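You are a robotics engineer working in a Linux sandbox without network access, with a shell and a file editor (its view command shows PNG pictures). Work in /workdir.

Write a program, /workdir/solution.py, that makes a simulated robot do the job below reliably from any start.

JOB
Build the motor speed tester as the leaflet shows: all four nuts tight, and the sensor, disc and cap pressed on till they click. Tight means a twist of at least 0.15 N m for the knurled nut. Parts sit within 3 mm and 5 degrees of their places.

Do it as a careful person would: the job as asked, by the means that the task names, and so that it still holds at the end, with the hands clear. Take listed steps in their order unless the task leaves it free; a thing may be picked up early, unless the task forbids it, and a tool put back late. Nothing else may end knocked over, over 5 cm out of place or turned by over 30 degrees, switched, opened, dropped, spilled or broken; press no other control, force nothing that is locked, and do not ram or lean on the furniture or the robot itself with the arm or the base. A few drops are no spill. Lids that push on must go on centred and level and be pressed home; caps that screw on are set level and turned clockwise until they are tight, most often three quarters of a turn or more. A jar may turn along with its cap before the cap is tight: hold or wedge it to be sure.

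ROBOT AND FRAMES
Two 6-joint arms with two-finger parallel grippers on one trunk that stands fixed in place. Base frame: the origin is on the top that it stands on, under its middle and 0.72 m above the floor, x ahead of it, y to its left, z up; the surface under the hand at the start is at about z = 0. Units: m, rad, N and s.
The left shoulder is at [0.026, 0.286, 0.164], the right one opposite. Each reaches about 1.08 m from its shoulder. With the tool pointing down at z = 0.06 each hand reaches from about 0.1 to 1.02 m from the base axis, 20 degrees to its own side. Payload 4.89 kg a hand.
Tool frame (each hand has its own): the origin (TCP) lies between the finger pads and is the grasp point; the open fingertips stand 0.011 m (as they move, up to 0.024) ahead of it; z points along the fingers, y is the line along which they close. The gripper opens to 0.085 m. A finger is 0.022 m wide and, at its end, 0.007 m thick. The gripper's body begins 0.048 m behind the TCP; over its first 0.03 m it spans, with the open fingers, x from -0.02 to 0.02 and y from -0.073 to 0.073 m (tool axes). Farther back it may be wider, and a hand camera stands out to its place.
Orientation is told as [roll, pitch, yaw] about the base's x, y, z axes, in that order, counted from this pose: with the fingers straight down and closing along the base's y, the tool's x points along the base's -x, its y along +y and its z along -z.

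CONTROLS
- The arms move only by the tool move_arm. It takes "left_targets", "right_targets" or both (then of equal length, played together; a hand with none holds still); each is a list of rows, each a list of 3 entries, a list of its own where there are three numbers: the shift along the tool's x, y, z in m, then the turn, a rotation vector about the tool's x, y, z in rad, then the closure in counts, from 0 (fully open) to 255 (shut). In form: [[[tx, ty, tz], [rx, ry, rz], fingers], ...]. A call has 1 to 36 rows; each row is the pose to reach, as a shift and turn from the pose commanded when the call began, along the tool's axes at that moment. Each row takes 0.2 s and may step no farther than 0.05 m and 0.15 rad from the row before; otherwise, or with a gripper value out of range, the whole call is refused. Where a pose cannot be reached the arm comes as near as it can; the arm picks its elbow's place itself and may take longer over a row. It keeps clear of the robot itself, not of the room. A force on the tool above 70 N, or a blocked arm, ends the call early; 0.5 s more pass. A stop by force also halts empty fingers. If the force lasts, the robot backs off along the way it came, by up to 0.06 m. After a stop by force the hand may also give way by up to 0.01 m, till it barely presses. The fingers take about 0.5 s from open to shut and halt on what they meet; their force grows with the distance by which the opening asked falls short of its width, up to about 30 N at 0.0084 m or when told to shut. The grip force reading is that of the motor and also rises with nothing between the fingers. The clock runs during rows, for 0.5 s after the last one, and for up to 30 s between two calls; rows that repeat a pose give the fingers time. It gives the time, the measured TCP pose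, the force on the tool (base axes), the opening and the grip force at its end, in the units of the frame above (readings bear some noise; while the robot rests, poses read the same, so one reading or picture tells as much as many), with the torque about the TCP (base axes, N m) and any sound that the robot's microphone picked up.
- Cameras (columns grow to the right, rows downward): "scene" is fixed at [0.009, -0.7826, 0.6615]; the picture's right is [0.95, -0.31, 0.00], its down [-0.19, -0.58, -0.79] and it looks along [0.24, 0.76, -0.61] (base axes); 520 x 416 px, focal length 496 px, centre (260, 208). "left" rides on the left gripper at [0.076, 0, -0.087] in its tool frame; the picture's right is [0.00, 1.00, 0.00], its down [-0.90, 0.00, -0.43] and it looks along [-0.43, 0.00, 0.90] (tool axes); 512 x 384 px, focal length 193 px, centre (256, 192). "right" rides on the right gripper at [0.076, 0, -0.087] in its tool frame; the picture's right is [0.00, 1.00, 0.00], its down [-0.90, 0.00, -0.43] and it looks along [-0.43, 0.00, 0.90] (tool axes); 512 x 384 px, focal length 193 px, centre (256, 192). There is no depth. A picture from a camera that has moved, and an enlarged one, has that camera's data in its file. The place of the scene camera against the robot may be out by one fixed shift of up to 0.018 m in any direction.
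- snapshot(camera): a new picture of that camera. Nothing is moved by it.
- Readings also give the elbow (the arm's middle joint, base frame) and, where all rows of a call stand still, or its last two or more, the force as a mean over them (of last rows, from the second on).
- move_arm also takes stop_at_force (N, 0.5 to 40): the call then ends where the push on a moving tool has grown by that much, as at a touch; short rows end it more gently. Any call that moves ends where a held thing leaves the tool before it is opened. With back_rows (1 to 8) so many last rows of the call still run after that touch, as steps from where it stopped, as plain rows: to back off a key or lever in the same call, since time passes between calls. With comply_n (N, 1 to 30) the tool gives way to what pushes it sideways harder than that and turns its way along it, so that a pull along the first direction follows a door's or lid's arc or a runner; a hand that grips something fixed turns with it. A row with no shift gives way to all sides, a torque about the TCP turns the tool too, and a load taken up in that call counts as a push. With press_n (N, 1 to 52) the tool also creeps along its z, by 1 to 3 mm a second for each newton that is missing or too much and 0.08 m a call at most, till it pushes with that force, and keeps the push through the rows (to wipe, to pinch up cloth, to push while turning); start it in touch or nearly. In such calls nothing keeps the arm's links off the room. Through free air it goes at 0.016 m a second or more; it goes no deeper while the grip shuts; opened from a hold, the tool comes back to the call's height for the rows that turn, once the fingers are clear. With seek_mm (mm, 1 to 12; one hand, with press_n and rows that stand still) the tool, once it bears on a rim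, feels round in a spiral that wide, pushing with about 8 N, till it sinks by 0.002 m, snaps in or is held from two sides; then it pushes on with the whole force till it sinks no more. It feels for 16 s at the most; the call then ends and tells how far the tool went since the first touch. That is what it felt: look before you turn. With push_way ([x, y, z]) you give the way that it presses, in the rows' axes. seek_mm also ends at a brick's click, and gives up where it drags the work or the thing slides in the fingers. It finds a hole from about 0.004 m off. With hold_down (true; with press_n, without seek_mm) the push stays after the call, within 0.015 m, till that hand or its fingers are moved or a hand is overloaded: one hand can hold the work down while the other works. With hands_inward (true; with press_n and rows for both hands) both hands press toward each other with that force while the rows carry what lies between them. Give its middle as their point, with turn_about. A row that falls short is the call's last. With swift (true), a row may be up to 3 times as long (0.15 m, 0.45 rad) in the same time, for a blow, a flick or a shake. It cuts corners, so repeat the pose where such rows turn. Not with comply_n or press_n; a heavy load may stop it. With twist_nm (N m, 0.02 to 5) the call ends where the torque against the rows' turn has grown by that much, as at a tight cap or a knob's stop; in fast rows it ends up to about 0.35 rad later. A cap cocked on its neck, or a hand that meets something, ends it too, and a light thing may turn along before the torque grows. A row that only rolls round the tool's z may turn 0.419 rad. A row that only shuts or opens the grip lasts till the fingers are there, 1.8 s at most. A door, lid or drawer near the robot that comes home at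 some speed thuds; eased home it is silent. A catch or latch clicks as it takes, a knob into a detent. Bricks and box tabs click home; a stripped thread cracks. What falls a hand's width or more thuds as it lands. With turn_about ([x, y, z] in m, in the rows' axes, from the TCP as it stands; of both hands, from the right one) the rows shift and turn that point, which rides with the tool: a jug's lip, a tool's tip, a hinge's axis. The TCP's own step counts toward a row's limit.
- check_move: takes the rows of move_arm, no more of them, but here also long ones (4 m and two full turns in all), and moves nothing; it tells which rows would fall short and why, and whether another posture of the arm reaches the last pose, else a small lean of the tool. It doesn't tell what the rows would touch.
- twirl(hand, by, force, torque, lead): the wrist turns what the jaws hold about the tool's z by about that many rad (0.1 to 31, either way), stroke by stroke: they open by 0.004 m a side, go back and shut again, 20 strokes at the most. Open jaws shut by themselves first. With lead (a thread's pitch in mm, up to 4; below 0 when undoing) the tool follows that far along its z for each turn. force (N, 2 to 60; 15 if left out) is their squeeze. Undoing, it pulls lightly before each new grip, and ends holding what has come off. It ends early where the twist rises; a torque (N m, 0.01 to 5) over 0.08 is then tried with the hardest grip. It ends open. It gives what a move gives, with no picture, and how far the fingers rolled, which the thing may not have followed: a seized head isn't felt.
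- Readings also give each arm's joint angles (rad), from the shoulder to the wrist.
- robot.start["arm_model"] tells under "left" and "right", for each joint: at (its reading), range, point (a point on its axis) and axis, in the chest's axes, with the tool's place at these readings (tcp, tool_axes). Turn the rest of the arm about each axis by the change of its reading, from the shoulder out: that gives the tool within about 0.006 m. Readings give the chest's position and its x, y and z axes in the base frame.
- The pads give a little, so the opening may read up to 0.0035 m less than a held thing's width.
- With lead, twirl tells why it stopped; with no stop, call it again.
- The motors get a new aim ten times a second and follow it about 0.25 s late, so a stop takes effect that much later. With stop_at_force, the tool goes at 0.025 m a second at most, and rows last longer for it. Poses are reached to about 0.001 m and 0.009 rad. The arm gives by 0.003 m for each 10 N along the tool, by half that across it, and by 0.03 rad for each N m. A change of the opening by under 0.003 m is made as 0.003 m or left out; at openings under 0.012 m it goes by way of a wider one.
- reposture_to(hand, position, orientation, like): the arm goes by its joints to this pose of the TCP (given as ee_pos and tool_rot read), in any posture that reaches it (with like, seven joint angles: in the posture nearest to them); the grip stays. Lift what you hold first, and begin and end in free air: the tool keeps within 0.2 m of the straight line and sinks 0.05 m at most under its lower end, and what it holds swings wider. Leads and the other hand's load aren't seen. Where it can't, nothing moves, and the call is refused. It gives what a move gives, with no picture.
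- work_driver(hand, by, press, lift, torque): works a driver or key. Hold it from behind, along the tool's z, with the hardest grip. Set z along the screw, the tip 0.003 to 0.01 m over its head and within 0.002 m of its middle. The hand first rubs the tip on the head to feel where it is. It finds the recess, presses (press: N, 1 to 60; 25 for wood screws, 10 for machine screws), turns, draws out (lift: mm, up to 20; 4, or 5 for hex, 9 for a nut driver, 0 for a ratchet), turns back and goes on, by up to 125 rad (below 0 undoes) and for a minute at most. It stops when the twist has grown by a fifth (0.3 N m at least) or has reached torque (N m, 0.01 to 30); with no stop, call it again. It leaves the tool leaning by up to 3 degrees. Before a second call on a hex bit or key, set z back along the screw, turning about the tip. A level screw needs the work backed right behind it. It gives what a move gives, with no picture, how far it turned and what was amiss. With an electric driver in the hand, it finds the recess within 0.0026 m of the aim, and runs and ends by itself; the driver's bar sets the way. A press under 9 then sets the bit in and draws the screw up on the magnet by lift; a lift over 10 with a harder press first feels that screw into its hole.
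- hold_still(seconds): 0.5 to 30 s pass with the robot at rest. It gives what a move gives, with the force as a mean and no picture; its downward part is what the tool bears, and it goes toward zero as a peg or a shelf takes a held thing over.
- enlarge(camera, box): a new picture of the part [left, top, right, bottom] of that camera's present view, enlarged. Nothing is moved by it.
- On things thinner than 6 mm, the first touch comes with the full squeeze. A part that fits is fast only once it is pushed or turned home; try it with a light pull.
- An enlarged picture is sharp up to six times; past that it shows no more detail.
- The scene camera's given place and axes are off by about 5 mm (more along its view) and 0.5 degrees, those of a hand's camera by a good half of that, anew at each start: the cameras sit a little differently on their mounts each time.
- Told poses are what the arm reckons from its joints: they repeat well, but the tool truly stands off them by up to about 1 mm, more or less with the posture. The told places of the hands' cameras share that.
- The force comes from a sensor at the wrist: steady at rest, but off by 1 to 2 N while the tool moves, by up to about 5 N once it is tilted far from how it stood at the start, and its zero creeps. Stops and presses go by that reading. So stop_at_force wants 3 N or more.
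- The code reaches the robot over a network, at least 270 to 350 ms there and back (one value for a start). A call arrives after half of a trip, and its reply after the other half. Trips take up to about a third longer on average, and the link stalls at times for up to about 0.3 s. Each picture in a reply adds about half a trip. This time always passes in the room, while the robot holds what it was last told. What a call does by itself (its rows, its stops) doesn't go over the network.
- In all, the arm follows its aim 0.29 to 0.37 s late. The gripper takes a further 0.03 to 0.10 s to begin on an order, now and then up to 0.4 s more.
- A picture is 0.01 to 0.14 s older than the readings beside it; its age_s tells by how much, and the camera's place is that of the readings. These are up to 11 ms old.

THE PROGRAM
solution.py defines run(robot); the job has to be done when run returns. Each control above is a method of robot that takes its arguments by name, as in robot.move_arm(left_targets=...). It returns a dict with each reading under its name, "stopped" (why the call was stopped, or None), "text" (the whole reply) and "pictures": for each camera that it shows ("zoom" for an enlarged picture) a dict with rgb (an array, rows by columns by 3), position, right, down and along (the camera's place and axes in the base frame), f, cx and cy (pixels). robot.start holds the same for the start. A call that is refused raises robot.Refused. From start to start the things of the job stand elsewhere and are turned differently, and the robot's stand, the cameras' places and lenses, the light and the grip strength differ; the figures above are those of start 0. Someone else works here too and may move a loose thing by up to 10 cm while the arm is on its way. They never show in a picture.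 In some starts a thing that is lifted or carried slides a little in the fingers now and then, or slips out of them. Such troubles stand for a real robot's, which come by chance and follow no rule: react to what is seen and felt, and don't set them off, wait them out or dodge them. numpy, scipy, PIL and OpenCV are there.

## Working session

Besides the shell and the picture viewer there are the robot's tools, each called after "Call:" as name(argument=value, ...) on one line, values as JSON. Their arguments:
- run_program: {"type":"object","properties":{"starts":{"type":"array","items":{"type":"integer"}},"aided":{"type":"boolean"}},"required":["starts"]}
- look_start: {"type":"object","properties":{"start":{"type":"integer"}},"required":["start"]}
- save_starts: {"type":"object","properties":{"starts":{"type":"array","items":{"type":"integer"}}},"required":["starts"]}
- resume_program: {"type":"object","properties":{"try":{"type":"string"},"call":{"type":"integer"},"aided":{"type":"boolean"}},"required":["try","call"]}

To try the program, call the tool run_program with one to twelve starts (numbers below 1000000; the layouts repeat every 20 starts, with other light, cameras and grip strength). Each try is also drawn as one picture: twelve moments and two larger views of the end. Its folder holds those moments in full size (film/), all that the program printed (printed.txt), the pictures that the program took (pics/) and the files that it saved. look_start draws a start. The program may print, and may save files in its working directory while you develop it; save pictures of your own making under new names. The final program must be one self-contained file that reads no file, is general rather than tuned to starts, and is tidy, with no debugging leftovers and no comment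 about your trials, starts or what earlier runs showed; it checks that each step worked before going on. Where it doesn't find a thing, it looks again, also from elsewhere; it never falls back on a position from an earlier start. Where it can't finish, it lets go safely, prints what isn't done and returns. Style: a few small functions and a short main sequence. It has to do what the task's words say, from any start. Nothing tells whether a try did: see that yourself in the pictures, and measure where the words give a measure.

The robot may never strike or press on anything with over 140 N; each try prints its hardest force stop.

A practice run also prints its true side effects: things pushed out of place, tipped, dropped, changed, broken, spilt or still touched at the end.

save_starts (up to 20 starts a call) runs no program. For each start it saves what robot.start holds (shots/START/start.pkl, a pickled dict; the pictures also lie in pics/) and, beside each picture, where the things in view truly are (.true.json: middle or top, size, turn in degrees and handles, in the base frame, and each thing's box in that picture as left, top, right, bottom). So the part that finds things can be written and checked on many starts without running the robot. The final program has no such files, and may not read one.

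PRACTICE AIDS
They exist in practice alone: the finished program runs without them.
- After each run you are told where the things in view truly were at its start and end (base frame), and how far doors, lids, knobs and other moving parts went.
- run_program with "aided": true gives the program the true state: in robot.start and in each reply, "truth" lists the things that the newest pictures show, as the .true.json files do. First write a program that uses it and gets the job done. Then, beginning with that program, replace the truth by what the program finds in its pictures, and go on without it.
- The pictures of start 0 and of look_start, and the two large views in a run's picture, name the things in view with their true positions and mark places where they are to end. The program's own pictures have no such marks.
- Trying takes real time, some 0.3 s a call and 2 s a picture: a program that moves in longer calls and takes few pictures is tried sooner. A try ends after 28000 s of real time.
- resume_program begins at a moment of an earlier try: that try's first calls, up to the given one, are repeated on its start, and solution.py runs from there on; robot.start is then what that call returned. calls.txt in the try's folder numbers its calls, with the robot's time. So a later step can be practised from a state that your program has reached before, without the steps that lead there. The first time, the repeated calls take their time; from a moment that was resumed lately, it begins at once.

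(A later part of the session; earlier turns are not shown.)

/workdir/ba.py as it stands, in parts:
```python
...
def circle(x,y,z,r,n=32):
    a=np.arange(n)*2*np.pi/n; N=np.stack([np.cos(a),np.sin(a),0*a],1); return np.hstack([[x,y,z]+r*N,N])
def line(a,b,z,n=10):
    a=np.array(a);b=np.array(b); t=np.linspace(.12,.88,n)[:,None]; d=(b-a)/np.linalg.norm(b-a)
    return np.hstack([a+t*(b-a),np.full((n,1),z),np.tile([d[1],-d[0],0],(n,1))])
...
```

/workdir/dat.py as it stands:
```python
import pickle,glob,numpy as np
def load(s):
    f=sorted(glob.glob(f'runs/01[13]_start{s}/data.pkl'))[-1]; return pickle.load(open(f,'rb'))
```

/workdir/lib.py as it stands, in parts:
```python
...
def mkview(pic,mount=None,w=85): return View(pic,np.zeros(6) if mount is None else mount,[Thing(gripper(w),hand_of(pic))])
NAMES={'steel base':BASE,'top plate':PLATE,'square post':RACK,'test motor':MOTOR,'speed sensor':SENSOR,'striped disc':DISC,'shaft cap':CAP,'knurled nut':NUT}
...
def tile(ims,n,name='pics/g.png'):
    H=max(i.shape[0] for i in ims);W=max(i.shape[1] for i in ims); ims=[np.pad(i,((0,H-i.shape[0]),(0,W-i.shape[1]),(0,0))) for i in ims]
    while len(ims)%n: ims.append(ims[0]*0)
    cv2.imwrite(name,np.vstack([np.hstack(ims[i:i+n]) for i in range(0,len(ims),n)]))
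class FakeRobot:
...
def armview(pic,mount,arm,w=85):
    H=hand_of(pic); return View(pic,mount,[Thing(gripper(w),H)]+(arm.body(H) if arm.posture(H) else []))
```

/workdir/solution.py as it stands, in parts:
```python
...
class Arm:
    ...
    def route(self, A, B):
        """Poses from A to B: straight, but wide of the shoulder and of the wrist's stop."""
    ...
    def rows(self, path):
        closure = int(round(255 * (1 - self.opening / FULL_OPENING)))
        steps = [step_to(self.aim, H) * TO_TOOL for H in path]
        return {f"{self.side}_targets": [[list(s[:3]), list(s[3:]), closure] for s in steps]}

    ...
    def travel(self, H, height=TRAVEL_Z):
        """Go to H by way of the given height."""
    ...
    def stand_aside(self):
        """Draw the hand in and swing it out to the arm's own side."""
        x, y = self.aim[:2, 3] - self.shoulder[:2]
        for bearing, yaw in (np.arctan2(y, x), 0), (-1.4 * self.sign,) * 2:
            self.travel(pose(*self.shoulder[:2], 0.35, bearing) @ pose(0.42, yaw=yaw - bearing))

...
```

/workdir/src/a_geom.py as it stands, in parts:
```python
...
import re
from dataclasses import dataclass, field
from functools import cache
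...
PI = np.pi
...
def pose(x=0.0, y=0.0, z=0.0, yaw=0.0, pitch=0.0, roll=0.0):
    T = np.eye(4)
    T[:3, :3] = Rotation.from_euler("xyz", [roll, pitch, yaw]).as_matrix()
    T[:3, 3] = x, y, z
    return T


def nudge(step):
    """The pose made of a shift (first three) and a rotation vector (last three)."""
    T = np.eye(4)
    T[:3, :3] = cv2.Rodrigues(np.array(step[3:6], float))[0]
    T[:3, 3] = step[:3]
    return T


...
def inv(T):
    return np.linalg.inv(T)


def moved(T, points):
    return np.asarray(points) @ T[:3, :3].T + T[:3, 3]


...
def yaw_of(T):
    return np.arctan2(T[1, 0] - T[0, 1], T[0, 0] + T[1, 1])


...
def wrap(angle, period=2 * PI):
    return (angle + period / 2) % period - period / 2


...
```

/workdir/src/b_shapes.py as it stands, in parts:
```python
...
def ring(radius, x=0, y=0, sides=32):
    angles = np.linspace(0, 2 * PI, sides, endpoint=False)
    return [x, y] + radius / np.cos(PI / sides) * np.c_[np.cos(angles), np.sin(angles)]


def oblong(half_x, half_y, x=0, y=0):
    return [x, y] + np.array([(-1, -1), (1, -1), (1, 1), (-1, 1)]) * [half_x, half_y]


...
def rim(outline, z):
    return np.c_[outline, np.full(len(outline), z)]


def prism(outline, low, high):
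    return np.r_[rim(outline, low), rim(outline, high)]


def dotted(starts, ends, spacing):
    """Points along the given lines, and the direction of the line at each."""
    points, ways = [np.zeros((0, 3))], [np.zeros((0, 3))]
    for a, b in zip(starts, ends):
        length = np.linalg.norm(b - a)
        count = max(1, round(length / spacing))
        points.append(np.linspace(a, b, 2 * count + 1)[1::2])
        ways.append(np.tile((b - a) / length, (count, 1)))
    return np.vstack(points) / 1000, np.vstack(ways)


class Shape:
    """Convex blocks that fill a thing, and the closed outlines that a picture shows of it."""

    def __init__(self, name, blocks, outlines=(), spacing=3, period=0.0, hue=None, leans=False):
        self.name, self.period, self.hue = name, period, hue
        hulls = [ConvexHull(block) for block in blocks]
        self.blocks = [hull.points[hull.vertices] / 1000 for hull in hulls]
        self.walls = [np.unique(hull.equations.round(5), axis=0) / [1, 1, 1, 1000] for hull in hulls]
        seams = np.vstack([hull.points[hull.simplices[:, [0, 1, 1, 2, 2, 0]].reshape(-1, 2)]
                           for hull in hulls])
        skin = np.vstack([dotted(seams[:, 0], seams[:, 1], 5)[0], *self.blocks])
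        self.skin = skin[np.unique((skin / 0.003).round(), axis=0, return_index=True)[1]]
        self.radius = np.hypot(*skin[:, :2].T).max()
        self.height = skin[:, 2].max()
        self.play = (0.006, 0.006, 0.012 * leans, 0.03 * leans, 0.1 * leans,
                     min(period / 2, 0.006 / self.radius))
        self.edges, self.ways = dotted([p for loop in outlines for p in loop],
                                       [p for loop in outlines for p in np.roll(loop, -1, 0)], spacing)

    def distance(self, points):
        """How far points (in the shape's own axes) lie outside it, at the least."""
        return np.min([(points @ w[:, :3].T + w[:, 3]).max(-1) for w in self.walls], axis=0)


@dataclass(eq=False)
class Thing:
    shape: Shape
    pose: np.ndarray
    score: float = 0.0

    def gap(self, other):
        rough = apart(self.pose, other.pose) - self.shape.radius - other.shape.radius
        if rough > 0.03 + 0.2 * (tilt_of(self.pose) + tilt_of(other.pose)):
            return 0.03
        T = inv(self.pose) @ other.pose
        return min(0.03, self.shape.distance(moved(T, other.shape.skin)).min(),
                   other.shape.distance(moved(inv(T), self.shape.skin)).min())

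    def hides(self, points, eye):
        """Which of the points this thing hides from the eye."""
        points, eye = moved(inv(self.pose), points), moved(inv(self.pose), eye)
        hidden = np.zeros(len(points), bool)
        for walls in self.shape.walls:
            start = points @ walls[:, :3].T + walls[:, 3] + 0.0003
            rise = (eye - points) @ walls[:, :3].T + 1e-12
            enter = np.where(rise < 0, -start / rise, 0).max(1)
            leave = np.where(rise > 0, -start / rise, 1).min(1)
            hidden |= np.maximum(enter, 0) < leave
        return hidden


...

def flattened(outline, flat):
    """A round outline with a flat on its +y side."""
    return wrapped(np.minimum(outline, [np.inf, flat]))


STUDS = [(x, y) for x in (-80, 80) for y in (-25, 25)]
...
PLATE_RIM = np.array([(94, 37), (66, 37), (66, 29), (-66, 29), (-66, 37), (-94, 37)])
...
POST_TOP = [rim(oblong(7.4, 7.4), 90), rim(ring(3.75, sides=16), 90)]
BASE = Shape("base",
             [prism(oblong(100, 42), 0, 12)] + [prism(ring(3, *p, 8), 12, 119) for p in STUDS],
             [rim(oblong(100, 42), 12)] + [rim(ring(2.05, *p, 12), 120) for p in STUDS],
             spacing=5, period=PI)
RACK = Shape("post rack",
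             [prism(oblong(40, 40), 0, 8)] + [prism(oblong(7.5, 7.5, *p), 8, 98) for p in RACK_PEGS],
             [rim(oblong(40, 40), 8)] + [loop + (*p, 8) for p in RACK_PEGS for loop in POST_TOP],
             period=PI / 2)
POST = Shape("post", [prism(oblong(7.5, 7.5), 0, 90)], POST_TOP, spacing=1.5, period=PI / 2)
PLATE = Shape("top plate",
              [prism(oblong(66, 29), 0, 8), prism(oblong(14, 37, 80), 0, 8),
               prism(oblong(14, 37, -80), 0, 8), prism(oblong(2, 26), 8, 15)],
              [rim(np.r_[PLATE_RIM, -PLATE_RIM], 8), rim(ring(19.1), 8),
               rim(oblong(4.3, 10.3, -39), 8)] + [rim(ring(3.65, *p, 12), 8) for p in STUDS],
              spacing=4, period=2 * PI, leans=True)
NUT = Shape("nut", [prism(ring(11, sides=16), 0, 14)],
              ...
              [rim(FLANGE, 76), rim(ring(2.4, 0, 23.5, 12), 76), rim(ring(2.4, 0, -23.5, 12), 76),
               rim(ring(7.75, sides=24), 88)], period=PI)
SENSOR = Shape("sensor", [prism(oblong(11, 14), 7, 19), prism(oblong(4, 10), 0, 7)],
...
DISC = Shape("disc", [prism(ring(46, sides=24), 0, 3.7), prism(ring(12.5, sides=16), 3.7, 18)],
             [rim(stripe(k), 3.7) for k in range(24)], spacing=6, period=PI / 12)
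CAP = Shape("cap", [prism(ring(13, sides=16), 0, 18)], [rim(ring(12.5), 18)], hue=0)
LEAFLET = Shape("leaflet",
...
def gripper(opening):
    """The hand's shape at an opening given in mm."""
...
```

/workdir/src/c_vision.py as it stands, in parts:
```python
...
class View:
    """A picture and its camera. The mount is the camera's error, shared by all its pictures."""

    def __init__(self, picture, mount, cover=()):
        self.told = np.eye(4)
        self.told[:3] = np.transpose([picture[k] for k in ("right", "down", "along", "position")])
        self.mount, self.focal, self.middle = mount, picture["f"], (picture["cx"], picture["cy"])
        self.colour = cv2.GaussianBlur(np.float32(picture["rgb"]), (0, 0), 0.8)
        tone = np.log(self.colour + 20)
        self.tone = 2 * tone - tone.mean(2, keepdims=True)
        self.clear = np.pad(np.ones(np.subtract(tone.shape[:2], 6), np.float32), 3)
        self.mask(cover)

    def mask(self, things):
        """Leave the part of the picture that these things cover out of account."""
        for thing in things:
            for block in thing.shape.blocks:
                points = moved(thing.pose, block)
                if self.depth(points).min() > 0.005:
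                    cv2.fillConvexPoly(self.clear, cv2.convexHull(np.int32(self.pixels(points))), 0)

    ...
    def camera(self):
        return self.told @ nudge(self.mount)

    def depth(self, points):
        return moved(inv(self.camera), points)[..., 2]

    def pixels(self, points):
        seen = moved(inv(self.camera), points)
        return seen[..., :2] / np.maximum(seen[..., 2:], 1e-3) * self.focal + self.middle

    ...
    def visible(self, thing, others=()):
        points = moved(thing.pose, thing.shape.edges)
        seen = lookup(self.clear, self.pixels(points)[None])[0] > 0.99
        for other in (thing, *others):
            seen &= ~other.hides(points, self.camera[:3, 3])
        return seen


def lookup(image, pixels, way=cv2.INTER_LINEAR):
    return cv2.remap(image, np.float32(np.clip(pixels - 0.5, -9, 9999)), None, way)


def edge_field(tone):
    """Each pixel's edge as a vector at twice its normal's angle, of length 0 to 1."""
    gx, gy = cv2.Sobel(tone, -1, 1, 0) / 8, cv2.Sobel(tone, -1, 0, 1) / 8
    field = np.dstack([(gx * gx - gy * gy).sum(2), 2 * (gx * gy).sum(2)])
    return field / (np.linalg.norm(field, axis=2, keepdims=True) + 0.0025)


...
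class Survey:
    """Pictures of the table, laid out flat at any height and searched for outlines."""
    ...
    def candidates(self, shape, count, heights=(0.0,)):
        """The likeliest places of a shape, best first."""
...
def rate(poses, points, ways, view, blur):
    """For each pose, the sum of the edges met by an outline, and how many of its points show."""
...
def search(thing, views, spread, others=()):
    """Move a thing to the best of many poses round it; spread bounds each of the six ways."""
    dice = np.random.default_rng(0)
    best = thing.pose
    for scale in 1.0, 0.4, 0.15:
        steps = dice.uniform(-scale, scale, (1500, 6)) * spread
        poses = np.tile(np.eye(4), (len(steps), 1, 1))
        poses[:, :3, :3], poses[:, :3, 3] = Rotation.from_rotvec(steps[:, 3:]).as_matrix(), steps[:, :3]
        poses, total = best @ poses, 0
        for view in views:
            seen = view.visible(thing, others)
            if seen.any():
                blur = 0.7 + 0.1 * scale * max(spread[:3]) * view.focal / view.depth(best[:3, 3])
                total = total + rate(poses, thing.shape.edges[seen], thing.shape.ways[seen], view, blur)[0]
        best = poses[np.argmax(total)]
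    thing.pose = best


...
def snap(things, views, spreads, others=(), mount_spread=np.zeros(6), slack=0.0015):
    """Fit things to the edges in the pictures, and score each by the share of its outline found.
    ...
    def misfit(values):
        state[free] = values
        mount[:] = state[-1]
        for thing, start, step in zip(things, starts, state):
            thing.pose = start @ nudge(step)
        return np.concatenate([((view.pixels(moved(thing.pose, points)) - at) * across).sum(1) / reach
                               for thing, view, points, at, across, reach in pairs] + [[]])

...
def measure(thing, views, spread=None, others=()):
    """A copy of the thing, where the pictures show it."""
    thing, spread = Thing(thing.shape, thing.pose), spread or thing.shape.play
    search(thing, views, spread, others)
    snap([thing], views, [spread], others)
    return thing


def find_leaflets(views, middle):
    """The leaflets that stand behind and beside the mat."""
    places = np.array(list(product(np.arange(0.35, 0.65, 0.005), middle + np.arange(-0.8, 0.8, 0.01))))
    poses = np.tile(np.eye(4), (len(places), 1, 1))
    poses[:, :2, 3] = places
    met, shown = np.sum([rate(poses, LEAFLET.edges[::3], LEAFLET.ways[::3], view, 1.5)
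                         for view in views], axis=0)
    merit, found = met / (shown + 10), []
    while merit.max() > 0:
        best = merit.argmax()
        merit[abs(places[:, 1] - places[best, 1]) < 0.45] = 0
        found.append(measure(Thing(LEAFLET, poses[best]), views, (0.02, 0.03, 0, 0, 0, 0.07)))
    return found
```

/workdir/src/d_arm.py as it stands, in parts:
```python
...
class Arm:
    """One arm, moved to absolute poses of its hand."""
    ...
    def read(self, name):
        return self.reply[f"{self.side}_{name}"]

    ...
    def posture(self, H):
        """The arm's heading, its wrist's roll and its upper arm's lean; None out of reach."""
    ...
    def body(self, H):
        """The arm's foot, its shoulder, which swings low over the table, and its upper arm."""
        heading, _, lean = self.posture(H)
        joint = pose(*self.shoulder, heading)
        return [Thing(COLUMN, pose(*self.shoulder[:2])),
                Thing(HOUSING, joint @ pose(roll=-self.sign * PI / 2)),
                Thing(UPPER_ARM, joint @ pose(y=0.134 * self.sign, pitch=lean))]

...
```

View /workdir/pics/g.png

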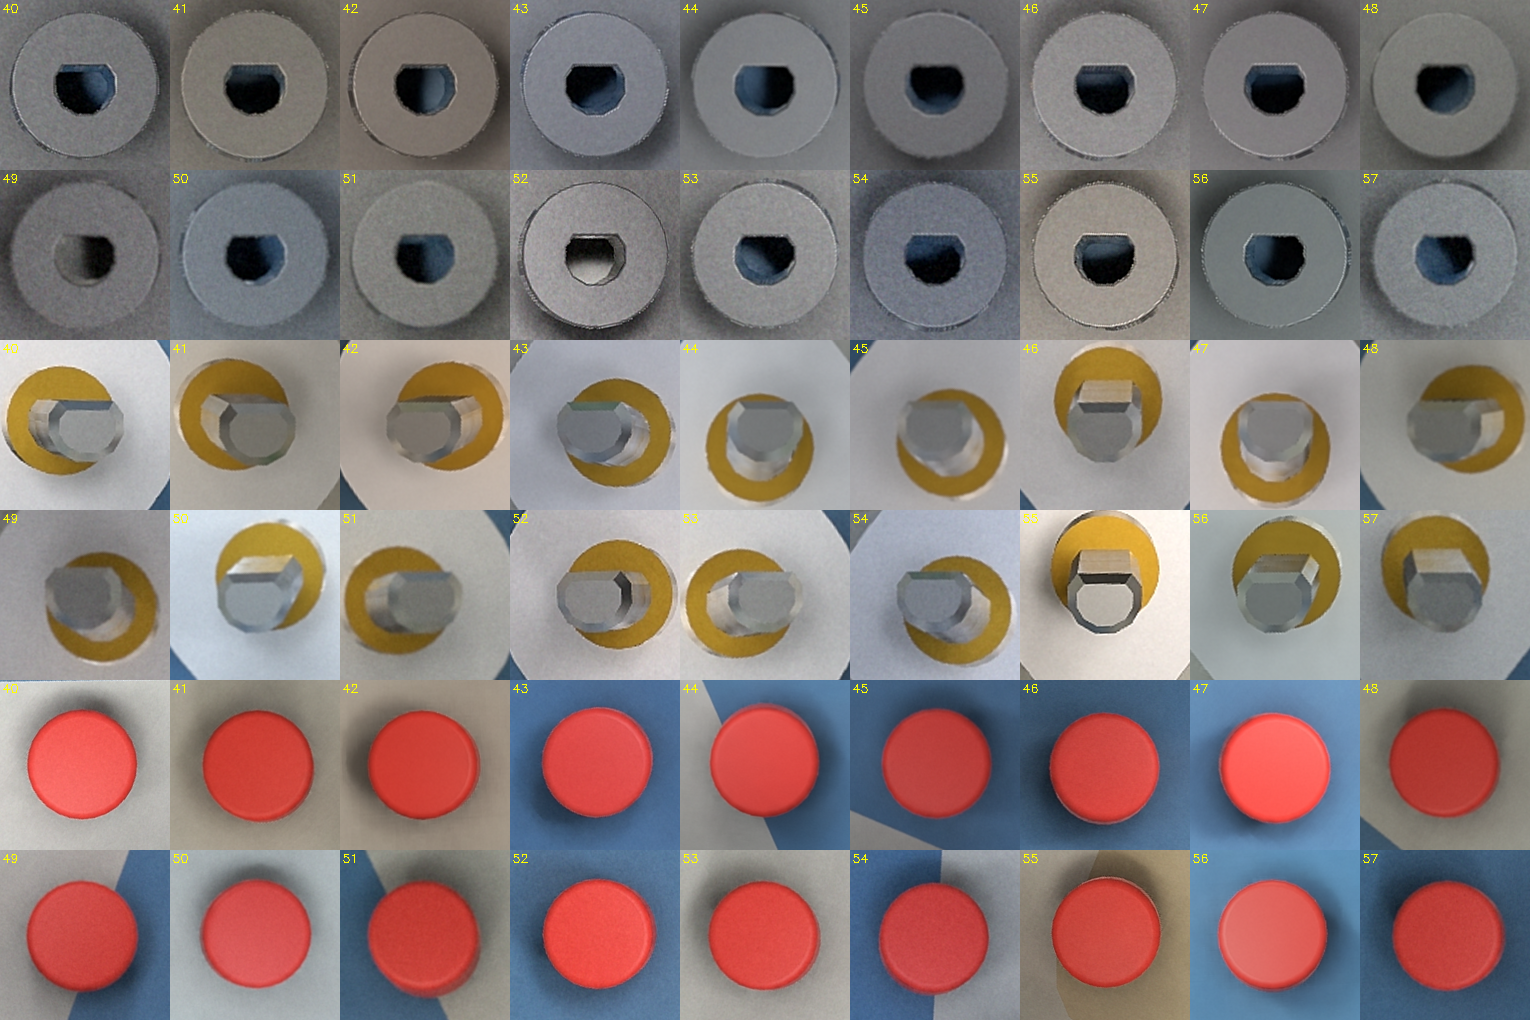

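```bash
cd /workdir && cp -r src src_v0 && python3 - <<'E'
import re
p='src/b_shapes.py'; s=open(p).read()
s=s.replace('''def dotted(starts, ends, spacing):
    """Points along the given lines, and the direction of the line at each."""
    points, ways = [np.zeros((0, 3))], [np.zeros((0, 3))]
    for a, b in zip(starts, ends):
''','''def dotted(loops, spacing):
    """Points along the given closed outlines, and the outline's direction at each."""
    points, ways = [np.zeros((0, 3))], [np.zeros((0, 3))]
    for a, b in [line for loop in loops for line in zip(loop, np.roll(loop, -1, 0))]:
''')
a=s.index('class Shape:'); b=s.index('    def distance')
s=s[:a]+'''class Shape:
    """Convex blocks that fill a thing, and the closed outlines that a picture shows of it.

    The outlines repeat after a turn by the period. The key is the detail that does not.
    Of a smooth thing only the silhouette counts.
    """

    def __init__(self, name, blocks, outlines=(), spacing=3, period=0.0, key=(), hue=None,
                 smooth=False, leans=False):
        self.name, self.period, self.hue, self.smooth = name, period, hue, smooth
        hulls = [ConvexHull(block) for block in blocks]
        self.blocks = [hull.points[hull.vertices] / 1000 for hull in hulls]
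        self.walls = [np.unique(hull.equations.round(5), axis=0) / [1, 1, 1, 1000] for hull in hulls]
        facets = np.vstack([hull.points[hull.simplices] for hull in hulls])
        skin = np.vstack([dotted(facets, 5)[0], *self.blocks])
        self.skin = skin[np.unique((skin / 0.003).round(), axis=0, return_index=True)[1]]
        self.radius = np.hypot(*skin[:, :2].T).max()
        self.height = skin[:, 2].max()
        self.play = (0.006, 0.006, 0.012 * leans, 0.03 * leans, 0.1 * leans,
                     min(period / 2, 0.006 / self.radius))
        self.edges, self.ways = dotted(outlines, spacing)
        self.key = dotted(key, 0.5)

'''+s[b:]
s=s.replace('''    score: float = 0.0

    def gap''','''    score: float = 0.0
    pivot: np.ndarray = field(default_factory=pose)

    def gap''')
s=s.replace('''              [rim(np.r_[PLATE_RIM, -PLATE_RIM], 8), rim(ring(19.1), 8),
               rim(oblong(4.3, 10.3, -39), 8)] + [rim(ring(3.65, *p, 12), 8) for p in STUDS],
              spacing=4, period=2 * PI, leans=True)''','''              [rim(np.r_[PLATE_RIM, -PLATE_RIM], 8), rim(ring(19.1), 8)]
              + [rim(ring(3.65, *p, 12), 8) for p in STUDS],
              spacing=4, period=PI, key=[rim(oblong(4.3, 10.3, -39), 8)], leans=True)''')
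s=s.replace('''               rim(ring(7.75, sides=24), 88)], period=PI)''','''               rim(ring(7.75, sides=24), 88)], period=PI,
              key=[rim(flattened(ring(4.9), 3), 116.8), rim(flattened(ring(3.75), 1.9), 118)])''')
s=s.replace('''spacing=6, period=PI / 12)''','''spacing=6, period=PI / 12,
             key=[rim(flattened(ring(5.35), 3.45), 18)])''')
s=s.replace('''CAP = Shape("cap", [prism(ring(13, sides=16), 0, 18)], [rim(ring(12.5), 18)], hue=0)''','''CAP = Shape("cap", [prism(ring(12.9), 0.5, 18.3)], [rim(ring(12.9), 18.3), rim(ring(12.9), 0.5)],
            hue=0, smooth=True)''')
open(p,'w').write(s)

p='src/c_vision.py'; s=open(p).read()
a=s.index('    def __init__(self, picture'); b=s.index('    def mask')
s=s[:a]+'''    def __init__(self, picture, mount, cover=()):
        self.told = np.eye(4)
        self.told[:3] = np.transpose([picture[k] for k in ("right", "down", "along", "position")])
        self.mount, self.focal, self.middle = mount, picture["f"], (picture["cx"], picture["cy"])
        self.cover = cover
        self.colour = cv2.GaussianBlur(np.float32(picture["rgb"]), (0, 0), 0.8)
        tone = np.log(self.colour + 20)
        self.tone = 2 * tone - tone.mean(2, keepdims=True)
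        self.clear = np.pad(np.ones(np.subtract(tone.shape[:2], 6), np.float32), 3)

'''+s[b:]
s=s.replace('''        points = moved(thing.pose, thing.shape.edges)
        seen = lookup(self.clear, self.pixels(points)[None])[0] > 0.99
        for other in (thing, *others):
            seen &= ~other.hides(points, self.camera[:3, 3])
        return seen
''','''        points, eye = moved(thing.pose, thing.shape.edges), self.camera[:3, 3]
        seen = lookup(self.clear, self.pixels(points)[None])[0] > 0.99
        for other in (*self.cover, *others):
            seen &= ~other.hides(points, eye)
        return seen & ~thing.hides(points + thing.shape.smooth * (points - eye), eye)
''')
s=s.replace('''        poses, total = best @ poses, 0
''','''        poses, total = best @ thing.pivot @ poses @ inv(thing.pivot), 0
''')
s=s.replace('''            thing.pose = start @ nudge(step)
''','''            thing.pose = start @ thing.pivot @ nudge(step) @ inv(thing.pivot)
''')
s=s.replace('''    thing, spread = Thing(thing.shape, thing.pose), spread or thing.shape.play
''','''    thing, spread = replace(thing), spread or thing.shape.play
''')
s=s.replace('''def find_leaflets''','''def key_merits(thing, views):
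    """The turns of a thing that its outline leaves open, and how well its key fits in each."""
    turns = np.arange(0, 2 * PI - 0.01, thing.shape.period)
    poses = np.array([thing.pose @ pose(yaw=turn) for turn in turns])
    merits = sum(rate(poses, *thing.shape.key, view, 0.0002 * view.focal / view.depth(poses[0, :3, 3]))[0]
                 for view in views)
    return poses, merits / len(thing.shape.key[0])


def find_leaflets''')
open(p,'w').write(s)
p='src/a_geom.py'; s=open(p).read()
s=s.replace('dataclass, field','dataclass, field, replace')
open(p,'w').write(s)
p='lib.py'; s=open(p).read()
s=s.replace("return View(pic,mount,[Thing(gripper(w),H)]+(arm.body(H) if arm.posture(H) else []))","v=View(pic,mount); v.mask([Thing(gripper(w),H)]+(arm.body(H) if arm.posture(H) else [])); return v")
open(p,'w').write(s)
E
cat > t6.py <<'E'
from lib import *
F={}
for f in glob.glob('/tmp/fit*.pkl'):
    for k,v in pickle.load(open(f,'rb')).items():
        for r in v:
            if len(r)==6: F.setdefault(k,{}).setdefault(r[0],r)
for name in ('striped disc','test motor','top plate','shaft cap'):
    sh=NAMES[name]; o=[]
    for s,r in sorted(F[name].items()):
        _,t,pic,P,sc,m=r
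        v=mkview(pic,m); th=measure(Thing(sh,P),[v],list(np.add(sh.play,[0,0,.004,0,0,0])))
        if sh is CAP: o.append(f'{s}:{th.score:.2f} z{th.pose[2,3]*1000:.1f}'); continue
        Ps,M=key_merits(th,[v]); e=np.array([abs(wrap(yaw_of(p)-np.radians(t['yaw']))) for p in Ps]); k=e.argmin()
        o.append(f'{s}:{M[k]:.2f}/{np.delete(M,k).max():.2f}')
    print(name,' '.join(o))
E
python3 t6.py
```

```text
striped disc 40:0.85/0.78 41:0.08/0.16 42:0.04/0.40 43:0.09/0.38 44:0.88/0.76 45:0.01/0.38 46:0.00/0.11 47:0.05/0.12 48:0.09/0.40 49:-0.02/0.04 50:0.05/0.36 51:0.04/0.34 52:0.05/0.35 53:0.18/0.19 54:0.04/0.14 55:0.03/0.12 56:0.05/0.15 57:-0.01/0.10
test motor 40:0.47/0.14 41:0.17/-0.01 42:0.13/0.26 43:0.11/-0.00 44:0.50/0.36 45:0.15/0.01 46:0.13/0.19 47:0.19/0.04 48:0.05/0.02 49:0.27/0.08 50:0.16/0.21 51:0.08/0.23 52:0.22/0.34 53:0.02/0.18 54:0.21/0.24 55:0.22/0.31 56:0.12/0.25 57:0.08/0.16
top plate 40:0.93/-0.00 41:-0.05/-0.00 42:-0.14/-0.00 43:-0.18/-0.00 44:0.93/0.00 45:-0.04/0.00 46:-0.02/-0.00 47:-0.01/0.00 48:-0.05/-0.00 49:-0.15/0.00 50:-0.19/0.00 51:-0.05/-0.00 52:-0.17/0.00 53:-0.20/-0.00 54:-0.17/0.00 55:-0.17/0.00 56:-0.18/-0.00 57:-0.07/-0.00
shaft cap 40:0.92 z1.8 41:0.00 z-1.9 42:0.00 z-1.9 43:0.00 z-1.9 44:1.00 z0.4 45:0.00 z-1.9 46:0.00 z-1.9 47:0.00 z-1.9 48:0.00 z-1.9 49:0.00 z-1.9 50:0.00 z-1.9 51:0.00 z-1.9 52:0.00 z-1.9 53:0.00 z-1.9 54:0.00 z-1.9 55:0.00 z-1.9 56:0.00 z-1.9 57:0.00 z-1.9
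```

```bash
cd /workdir && sed -i 's/v=mkview(pic,m); th/v=View(pic,m); th/' t6.py && python3 t6.py; python3 -c "
from dat import *
t,p,z=load(41)['looks'][0]
print({k:v for k,v in p.items() if k!='rgb'}); print({k:v for k,v in z.items() if k!='rgb'},z['rgb'].shape)"
```

```text
striped disc 40:0.85/0.78 41:0.84/0.74 42:0.89/0.83 43:0.88/0.79 44:0.88/0.76 45:0.87/0.80 46:0.88/0.76 47:0.88/0.79 48:0.88/0.83 49:0.64/0.59 50:0.81/0.72 51:0.88/0.79 52:0.66/0.66 53:0.85/0.76 54:0.86/0.76 55:0.87/0.76 56:0.85/0.74 57:0.83/0.74
test motor 40:0.47/0.14 41:0.41/0.19 42:0.41/0.16 43:0.54/0.26 44:0.50/0.36 45:0.42/0.29 46:0.49/0.25 47:0.49/0.38 48:0.47/0.21 49:0.43/0.32 50:0.48/0.29 51:0.50/0.22 52:0.55/0.29 53:0.39/0.20 54:0.54/0.24 55:0.66/0.31 56:0.42/0.27 57:0.43/0.27
top plate 40:0.93/-0.00 41:0.92/0.00 42:0.92/-0.00 43:0.93/0.00 44:0.93/0.00 45:0.91/0.00 46:0.93/0.00 47:0.93/0.00 48:0.92/-0.00 49:0.90/0.00 50:0.92/-0.00 51:0.89/-0.00 52:0.93/-0.01 53:0.93/-0.00 54:0.92/0.00 55:0.93/-0.00 56:0.93/0.00 57:0.92/-0.00
shaft cap 40:0.92 z1.8 41:1.00 z3.7 42:1.00 z-1.9 43:1.00 z-0.8 44:1.00 z0.4 45:1.00 z1.4 46:0.97 z1.7 47:1.00 z0.4 48:0.95 z-2.0 49:1.00 z5.9 50:1.00 z-2.5 51:0.97 z0.1 52:1.00 z0.1 53:1.00 z-1.2 54:1.00 z-0.4 55:1.00 z0.1 56:0.97 z-0.8 57:1.00 z0.1
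{'position': array([0.2915, 0.2248, 0.3556]), 'right': array([0.6442, 0.7649, 0.0016]), 'down': array([ 0.6893, -0.5814,  0.4324]), 'along': array([ 0.3316, -0.2774, -0.9017]), 'f': 193.0, 'cx': 256.0, 'cy': 192.0, 'age_s': 0.027}
{'position': array([0.2914, 0.2248, 0.3557]), 'right': array([0.6441, 0.7649, 0.0016]), 'down': array([ 0.6893, -0.5814,  0.4323]), 'along': array([ 0.3315, -0.2774, -0.9017]), 'f': 1148.8, 'cx': 262.0, 'cy': 573.0, 'age_s': 0.039} (384, 512, 3)
```

```bash
cd /workdir && python3 - <<'E'
p='src/b_shapes.py'; s=open(p).read()
s=s.replace("hidden |= np.maximum(enter, 0) < leave","hidden |= (np.maximum(enter, 0) < leave) & (leave < 1)")
open(p,'w').write(s)
E
cat > t7.py <<'E'
from lib import *
F={}
for f in glob.glob('/tmp/fit*.pkl'):
    for k,v in pickle.load(open(f,'rb')).items():
        for r in v:
            if len(r)==6: F.setdefault(k,{}).setdefault(r[0],r)
ims=[]
for name,zs,half in (('striped disc',(.016,.018,.020),.015),('test motor',(.116,.117,.118),.008)):
    acc={z:0 for z in zs}
    for s,r in sorted(F[name].items()):
        _,t,pic,P,sc,m=r; sh=NAMES[name]
        v=View(pic,m); th=measure(Thing(sh,P),[v],list(np.add(sh.play,[0,0,.004,0,0,0])))
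        Ps,M=key_merits(th,[v]); e=np.array([abs(wrap(yaw_of(p)-np.radians(t['yaw']))) for p in Ps]); T=Ps[e.argmin()]
        for z in zs:
            g=np.dstack([*np.meshgrid(np.linspace(-half,half,480),np.linspace(half,-half,480)),np.full((480,480),z)])
            acc[z]=acc[z]+lookup(np.linalg.norm(edge_field(v.tone),axis=2),v.pixels(moved(T,g)),cv2.INTER_CUBIC)/18
    for z in zs:
        im=cv2.cvtColor(np.uint8(np.clip(acc[z]*255,0,255)),cv2.COLOR_GRAY2BGR)
        for p in sh.key[0][::3]: cv2.circle(im,(int(240+p[0]/half*240),int(240-p[1]/half*240)),1,(0,0,255),-1)
        ims.append(im)
tile(ims,3)
E
python3 t7.py
```

```text
(no output)
```

View /workdir/pics/g.png

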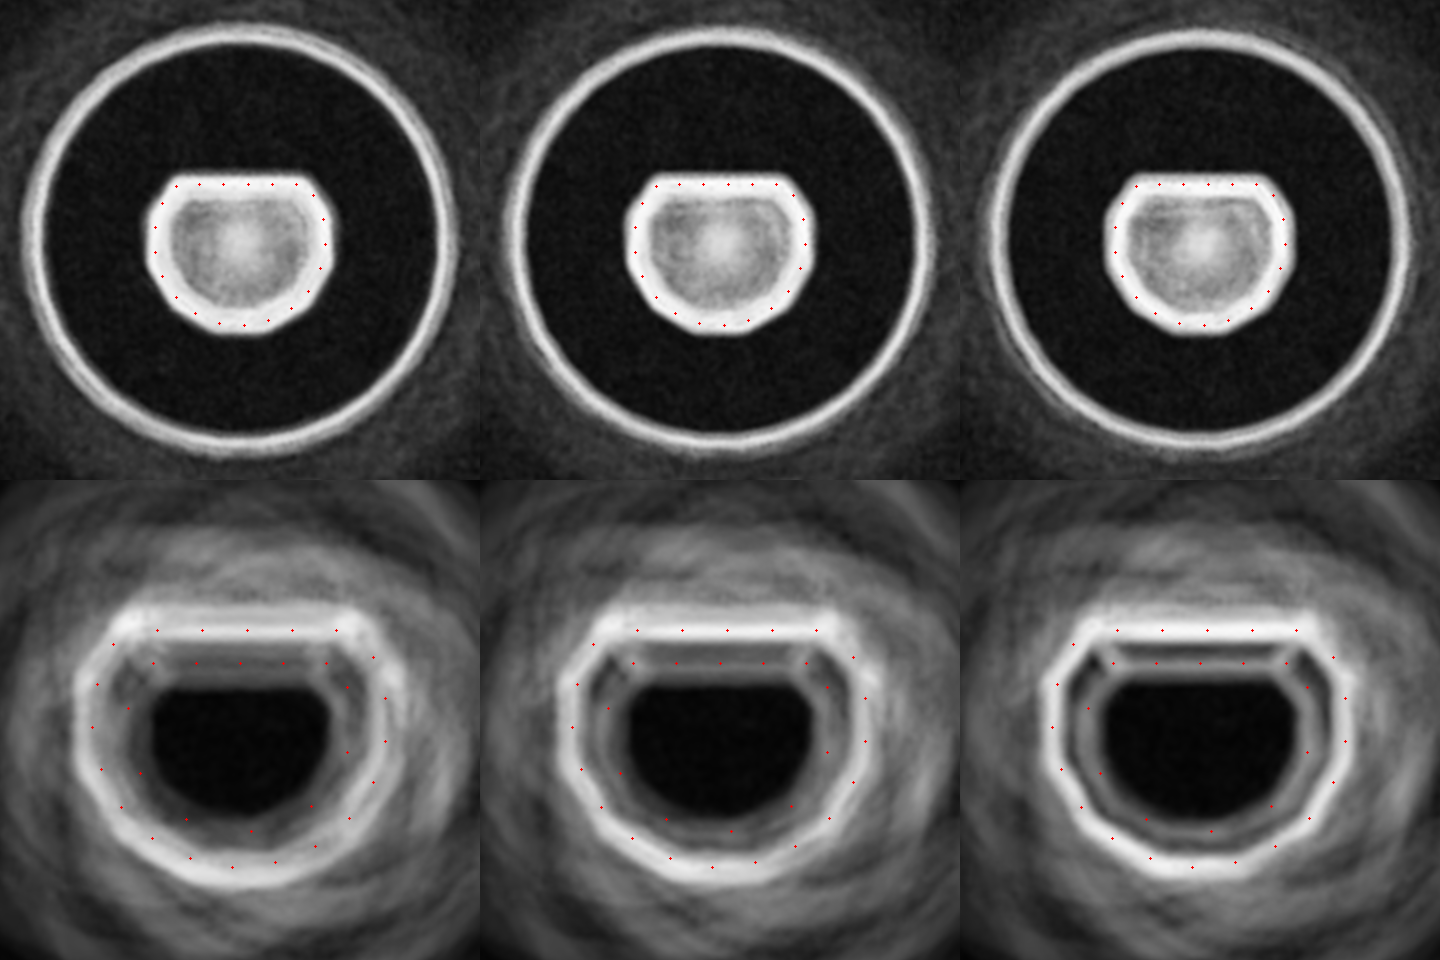

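```bash
cd /workdir && cat > t8.py <<'E'
from lib import *
F={}
for f in glob.glob('/tmp/fit*.pkl'):
    for k,v in pickle.load(open(f,'rb')).items():
        for r in v:
            if len(r)==6: F.setdefault(k,{}).setdefault(r[0],r)
for name,keys in (('striped disc',[[rim(np.array([(-3.8,3.45),(3.8,3.45)]),18)],[rim(np.array([(-3.8,3.45),(3.8,3.45)]),18),rim(flattened(ring(5.3,sides=12)@np.array([[.966,.259],[-.259,.966]]),3.45),18)]]),('test motor',[[rim(np.array([(-3.8,3),(3.8,3)]),117.6)],[rim(flattened(ring(4.9), 3), 117.6)]])):
  sh=NAMES[name]; R=[]
  for s,r in sorted(F[name].items()):
        _,t,pic,P,sc,m=r
        v=View(pic,m); R.append((s,t,v,measure(Thing(sh,P),[v],list(np.add(sh.play,[0,0,.004,0,0,0])))))
  for key in keys:
    sh.key=dotted(key,.4); o=[]
    for s,t,v,th in R:
        Ps,M=key_merits(th,[v]); e=np.array([abs(wrap(yaw_of(p)-np.radians(t['yaw']))) for p in Ps]); k=e.argmin()
        o.append(f'{M[k]*100:.0f}/{np.delete(M,k).max()*100:.0f}')
    print(name,' '.join(o))
E
python3 t8.py
```

```text
striped disc 82/56 89/53 90/70 90/61 90/55 92/70 92/55 91/58 90/75 70/58 91/64 88/62 57/60 93/63 89/58 91/57 89/55 91/62
striped disc 85/67 87/63 90/74 89/70 89/66 89/74 90/66 90/68 89/76 67/56 84/66 88/71 64/60 88/68 87/67 90/66 87/64 86/67
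test motor 84/3 72/5 80/6 82/15 76/5 66/1 74/0 82/-3 74/10 66/1 73/-4 86/-3 83/6 79/8 84/-7 75/-3 51/4 66/-7
test motor 60/23 62/27 57/20 71/38 70/43 56/34 67/32 75/46 68/31 64/38 62/40 70/28 73/39 56/26 69/33 80/38 58/37 67/35
```

```bash
cd /workdir && python3 - <<'E'
p='src/b_shapes.py'; s=open(p).read()
s=s.replace("key=[rim(flattened(ring(4.9), 3), 116.8), rim(flattened(ring(3.75), 1.9), 118)])","key=[rim([(-3.8, 3), (3.8, 3)], 117.6)])")
s=s.replace("key=[rim(flattened(ring(5.35), 3.45), 18)])","key=[rim([(-3.8, 3.45), (3.8, 3.45)], 18), rim(np.minimum(ring(5.35), [9, 3.45]), 18)])")
a=s.index('def flattened'); b=s.index('STUDS = ')
s=s[:a]+s[b:]
s=s.replace('''POST = Shape("post", [prism(oblong(7.5, 7.5), 0, 90)], POST_TOP, spacing=1.5, period=PI / 2)''',
'''POST = Shape("post", [prism(oblong(7.5, 7.5), 0, 90)], POST_TOP, spacing=1.5, period=PI / 2)
BOARD = Shape("peg board", [prism(oblong(40, 40), 0, 8), prism(oblong(25, 25), 8, 26)],
              [rim(oblong(40, 40), 8)], period=PI / 2)
WALL = Shape("wall", [prism(oblong(10, 210, 228), 0, 500)])''')
open(p,'w').write(s)
E
cat > t9.py <<'E'
from lib import *
for s in map(int,sys.argv[1:]):
    D=load(s); mount=np.zeros(6); A=Arm(FakeRobot(s),D['side']); V=[armview(p,mount,A) for p in D['survey']]; t0=time.time()
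    L=find_leaflets(V,D['yc']); [v.mask(L) for v in V]; S=Survey(V,(0.33,D['yc'])); line=[]
    for rnd in (0,1):
        for name,sh,hs,n in (('square post',POST,(.008,),8),('steel base',BASE,(0.,),3),('square post',BOARD,(0.,),3)):
            C=S.candidates(sh,n,hs); T=np.array([t['centre'][:2] for t in D['truth'] if t['name']==name])
            if sh is BOARD: T=T.mean(0)[None]
            d=np.array([np.hypot(*(c.pose[:2,3]-T).T).min() for c in C]); sc=np.array([c.score for c in C])
            line.append(f"{sh.name[-4:]} {(d<.008).sum()} {sc[d<.008].min(initial=1)*100:.0f}/{sc[d>.008].max(initial=0)*100:.0f}")
        if rnd==0:
            K=[S.candidates(sh,1,(0,.012) if sh is PLATE else (0.,))[0] for sh in(PLATE,DISC,RACK)]
            snap(K,V,[(.006,.006,0.012*(k.shape is PLATE),0,0,.1) for k in K],(),MOUNT_SPREAD,.005); S=Survey(V,(0.33,D['yc']))
    print(s,' | '.join(line),(mount*1000).round(0),round(time.time()-t0),flush=True)
E
(OMP_NUM_THREADS=1 python3 t9.py 40 41 42 43 44 45 46 47 48 > /tmp/a.txt &  OMP_NUM_THREADS=1 python3 t9.py 49 50 51 52 53 54 55 56 57 > /tmp/b.txt; wait); cat /tmp/a.txt /tmp/b.txt
```

```text
40 post 2 58/67 | base 1 43/43 | oard 1 66/49 | post 4 68/68 | base 1 45/43 | oard 1 68/49 [-0. -1.  3.  0. -0. -2.] 12
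41 post 0 100/72 | base 1 54/41 | oard 1 65/49 | post 0 100/71 | base 1 61/42 | oard 1 68/49 [-1. -1.  2. -3.  5.  1.] 12
42 post 0 100/72 | base 1 62/42 | oard 0 100/56 | post 4 68/69 | base 1 64/43 | oard 1 59/50 [ 0.  2. -6.  2.  0.  1.] 12
43 post 4 65/69 | base 1 64/45 | oard 1 67/61 | post 4 76/68 | base 1 68/45 | oard 1 70/56 [ 1. -0. -3. -2. -2. -2.] 11
44 post 1 58/68 | base 1 49/45 | oard 1 65/49 | post 4 70/74 | base 1 53/45 | oard 1 69/51 [-1. -0.  3.  2.  1.  8.] 12
45 post 4 64/77 | base 1 62/41 | oard 1 66/49 | post 4 74/77 | base 1 63/41 | oard 1 64/49 [ 0.  1.  2.  7. -4. -1.] 11
46 post 4 66/74 | base 1 65/40 | oard 1 65/57 | post 4 77/70 | base 1 67/40 | oard 1 67/56 [ 1.  0. -3.  3. -1. -2.] 12
47 post 4 66/71 | base 1 67/43 | oard 1 61/51 | post 4 65/72 | base 1 66/43 | oard 1 61/53 [ 1.  0.  0.  2. -5.  2.] 12
48 post 3 58/67 | base 1 63/41 | oard 1 64/54 | post 4 70/66 | base 1 67/44 | oard 1 68/51 [-0.  2. -3.  7.  3. -4.] 11
49 post 0 100/68 | base 1 56/40 | oard 1 61/49 | post 0 100/68 | base 1 58/41 | oard 1 61/48 [ 0. -1.  1. -5. -3.  1.] 12
50 post 4 63/71 | base 1 66/49 | oard 1 68/52 | post 4 71/70 | base 1 71/50 | oard 1 70/53 [ 0.  0.  1.  1. -2.  7.] 12
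51 post 4 71/65 | base 1 51/43 | oard 1 67/51 | post 4 79/70 | base 1 56/42 | oard 1 68/52 [-1. -1.  1. -4.  2.  6.] 11
52 post 4 70/70 | base 1 67/46 | oard 1 66/53 | post 4 75/68 | base 1 69/45 | oard 1 68/51 [-1. -0. -2. -1.  6. -1.] 11
53 post 2 56/68 | base 1 59/42 | oard 1 55/59 | post 4 76/68 | base 1 66/45 | oard 1 64/51 [ 0.  1. -7. -0. -3. -0.] 11
54 post 0 100/69 | base 1 56/39 | oard 1 56/58 | post 4 71/68 | base 1 67/43 | oard 1 65/51 [-1.  1. -7.  2.  3.  3.] 12
55 post 4 76/71 | base 1 66/44 | oard 1 71/51 | post 4 83/72 | base 1 67/45 | oard 1 72/51 [-0. -1.  1. -3. -0.  3.] 12
56 post 2 62/65 | base 1 67/43 | oard 1 65/56 | post 4 71/68 | base 1 73/46 | oard 1 67/59 [ 0. -0. -3. -3. -1.  2.] 12
57 post 3 67/71 | base 1 72/41 | oard 1 63/56 | post 4 79/69 | base 1 73/43 | oard 1 67/51 [-0.  1. -3.  4. -1. -3.] 11
```

```bash
cd /workdir && cat > x_reach.py <<'E'

import pickle
def run(robot):
    side='right'; a=Arm(robot,side); Arm(robot,'left').stand_aside()
    a.travel(pose(*a.shoulder[:2],0.25,0.3)@pose(0.36))
    dice=np.random.default_rng(int(abs(robot.start['pictures']['scene']['rgb'].mean()*1000))); out=[]
    while len(out)<330:
        r=dice.uniform(.11,.27); z=dice.choice([.022,.028,.1,.135,.2]); lean=dice.choice([0,0,.2,.4,.6,.8]); yaw=dice.uniform(-1,1)*(1.2 if lean else 2.8)
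        H=pose(*a.shoulder[:2],z,0.3)@pose(r,yaw=yaw,pitch=lean)
        w=np.hypot(*(moved(H,[0,0,.242])-a.shoulder)[:2])
        if not .17<w<.31: continue
        a.opening=.04
        B=H@pose(z=.06); path=(a.route(a.aim,B)+a.route(B,H))[-36:]
        t=robot.check_move(**a.rows(path))['text']; out.append((r,z,lean,yaw,H,len(path),t))
    pickle.dump(out,open('reach.pkl','wb'))
E
cat src/a_*.py src/b_*.py src/c_*.py src/d_*.py x_reach.py > solution.py
```

```text
(no output)
```

Call:
run_program(starts=[7,27])

```text
start 7: the program ran to its end; ended at 106 s after 333 calls; force stops 0; side effects: none; picture: runs/014_start7/film.png
truly, at the start (base frame, m): steel base middle [0.362, -0.123, 0.06], turned -92.0 degrees; square post middle [0.336, 0.13, 0.053], turned -125.0 degrees; square post middle [0.373, 0.105, 0.053], turned -125.0 degrees; square post middle [0.311, 0.093, 0.053], turned -125.0 degrees; square post middle [0.348, 0.068, 0.053], turned -125.0 degrees; top plate middle [0.249, -0.072, 0.008], turned 89.0 degrees; test motor middle [0.594, -0.378, 0.059], turned -80.0 degrees; speed sensor middle [0.475, -0.204, 0.01], turned -121.0 degrees; striped disc middle [0.348, -0.334, 0.009], turned -97.0 degrees; shaft cap middle [0.203, -0.237, 0.01], turned 92.0 degrees; knurled nut middle [0.21, 0.067, 0.007], turned 176.0 degrees; knurled nut middle [0.473, 0.026, 0.007], turned 37.0 degrees; knurled nut middle [0.514, 0.17, 0.007], turned -8.0 degrees; knurled nut middle [0.207, 0.143, 0.007], turned -110.0 degrees; fuse middle [0.491, -0.508, 0.016], turned -90.0 degrees; speed tester leaflet middle [0.619, -0.096, 0.133], turned -89.0 degrees
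truly, at the end (base frame, m): steel base middle [0.362, -0.123, 0.06], turned -92.0 degrees; square post middle [0.336, 0.13, 0.053], turned -125.0 degrees; square post middle [0.373, 0.105, 0.053], turned -125.0 degrees; square post middle [0.311, 0.093, 0.053], turned -125.0 degrees; square post middle [0.348, 0.068, 0.053], turned -125.0 degrees; top plate middle [0.249, -0.072, 0.008], turned 89.0 degrees; test motor middle [0.594, -0.378, 0.059], turned -80.0 degrees; speed sensor middle [0.475, -0.204, 0.01], turned -121.0 degrees; striped disc middle [0.348, -0.334, 0.009], turned -97.0 degrees; shaft cap middle [0.203, -0.237, 0.01], turned 92.0 degrees; knurled nut middle [0.21, 0.067, 0.007], turned 176.0 degrees; knurled nut middle [0.473, 0.026, 0.007], turned 37.0 degrees; knurled nut middle [0.514, 0.17, 0.007], turned -8.0 degrees; knurled nut middle [0.207, 0.143, 0.007], turned -110.0 degrees; relay middle [0.419, -0.462, 0.013], turned -90.0 degrees; motor driver middle [0.367, -0.462, 0.012], turned -90.0 degrees

start 27: the program ran to its end; ended at 109 s after 333 calls; force stops 0; side effects: none; picture: runs/014_start27/film.png
truly, at the start (base frame, m): steel base middle [0.362, -0.123, 0.06], turned -92.0 degrees; square post middle [0.336, 0.129, 0.053], turned -125.0 degrees; square post middle [0.373, 0.104, 0.053], turned -125.0 degrees; square post middle [0.311, 0.093, 0.053], turned -125.0 degrees; square post middle [0.348, 0.068, 0.053], turned -125.0 degrees; top plate middle [0.249, -0.072, 0.008], turned 89.0 degrees; test motor middle [0.594, -0.378, 0.059], turned -80.0 degrees; speed sensor middle [0.475, -0.204, 0.01], turned -121.0 degrees; striped disc middle [0.348, -0.334, 0.009], turned -97.0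 degrees; shaft cap middle [0.203, -0.237, 0.01], turned 92.0 degrees; knurled nut middle [0.21, 0.067, 0.007], turned 176.0 degrees; knurled nut middle [0.473, 0.026, 0.007], turned 37.0 degrees; knurled nut middle [0.514, 0.17, 0.007], turned -8.0 degrees; knurled nut middle [0.207, 0.143, 0.007], turned -110.0 degrees; fuse middle [0.491, -0.508, 0.016], turned -90.0 degrees; control board leaflet middle [0.626, -0.69, 0.133], turned -90.0 degrees
truly, at the end (base frame, m): steel base middle [0.362, -0.123, 0.06], turned -92.0 degrees; square post middle [0.336, 0.129, 0.053], turned -125.0 degrees; square post middle [0.373, 0.104, 0.053], turned -125.0 degrees; square post middle [0.311, 0.093, 0.053], turned -125.0 degrees; square post middle [0.348, 0.068, 0.053], turned -125.0 degrees; top plate middle [0.249, -0.072, 0.008], turned 89.0 degrees; test motor middle [0.594, -0.378, 0.059], turned -80.0 degrees; speed sensor middle [0.475, -0.204, 0.01], turned -121.0 degrees; striped disc middle [0.348, -0.334, 0.009], turned -97.0 degrees; shaft cap middle [0.203, -0.237, 0.01], turned 92.0 degrees; knurled nut middle [0.21, 0.067, 0.007], turned 176.0 degrees; knurled nut middle [0.473, 0.026, 0.007], turned 37.0 degrees; knurled nut middle [0.514, 0.17, 0.007], turned -8.0 degrees; knurled nut middle [0.207, 0.143, 0.007], turned -110.0 degrees; relay middle [0.419, -0.462, 0.013], turned -90.0 degrees; motor driver middle [0.367, -0.462, 0.012], turned -90.0 degrees
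```

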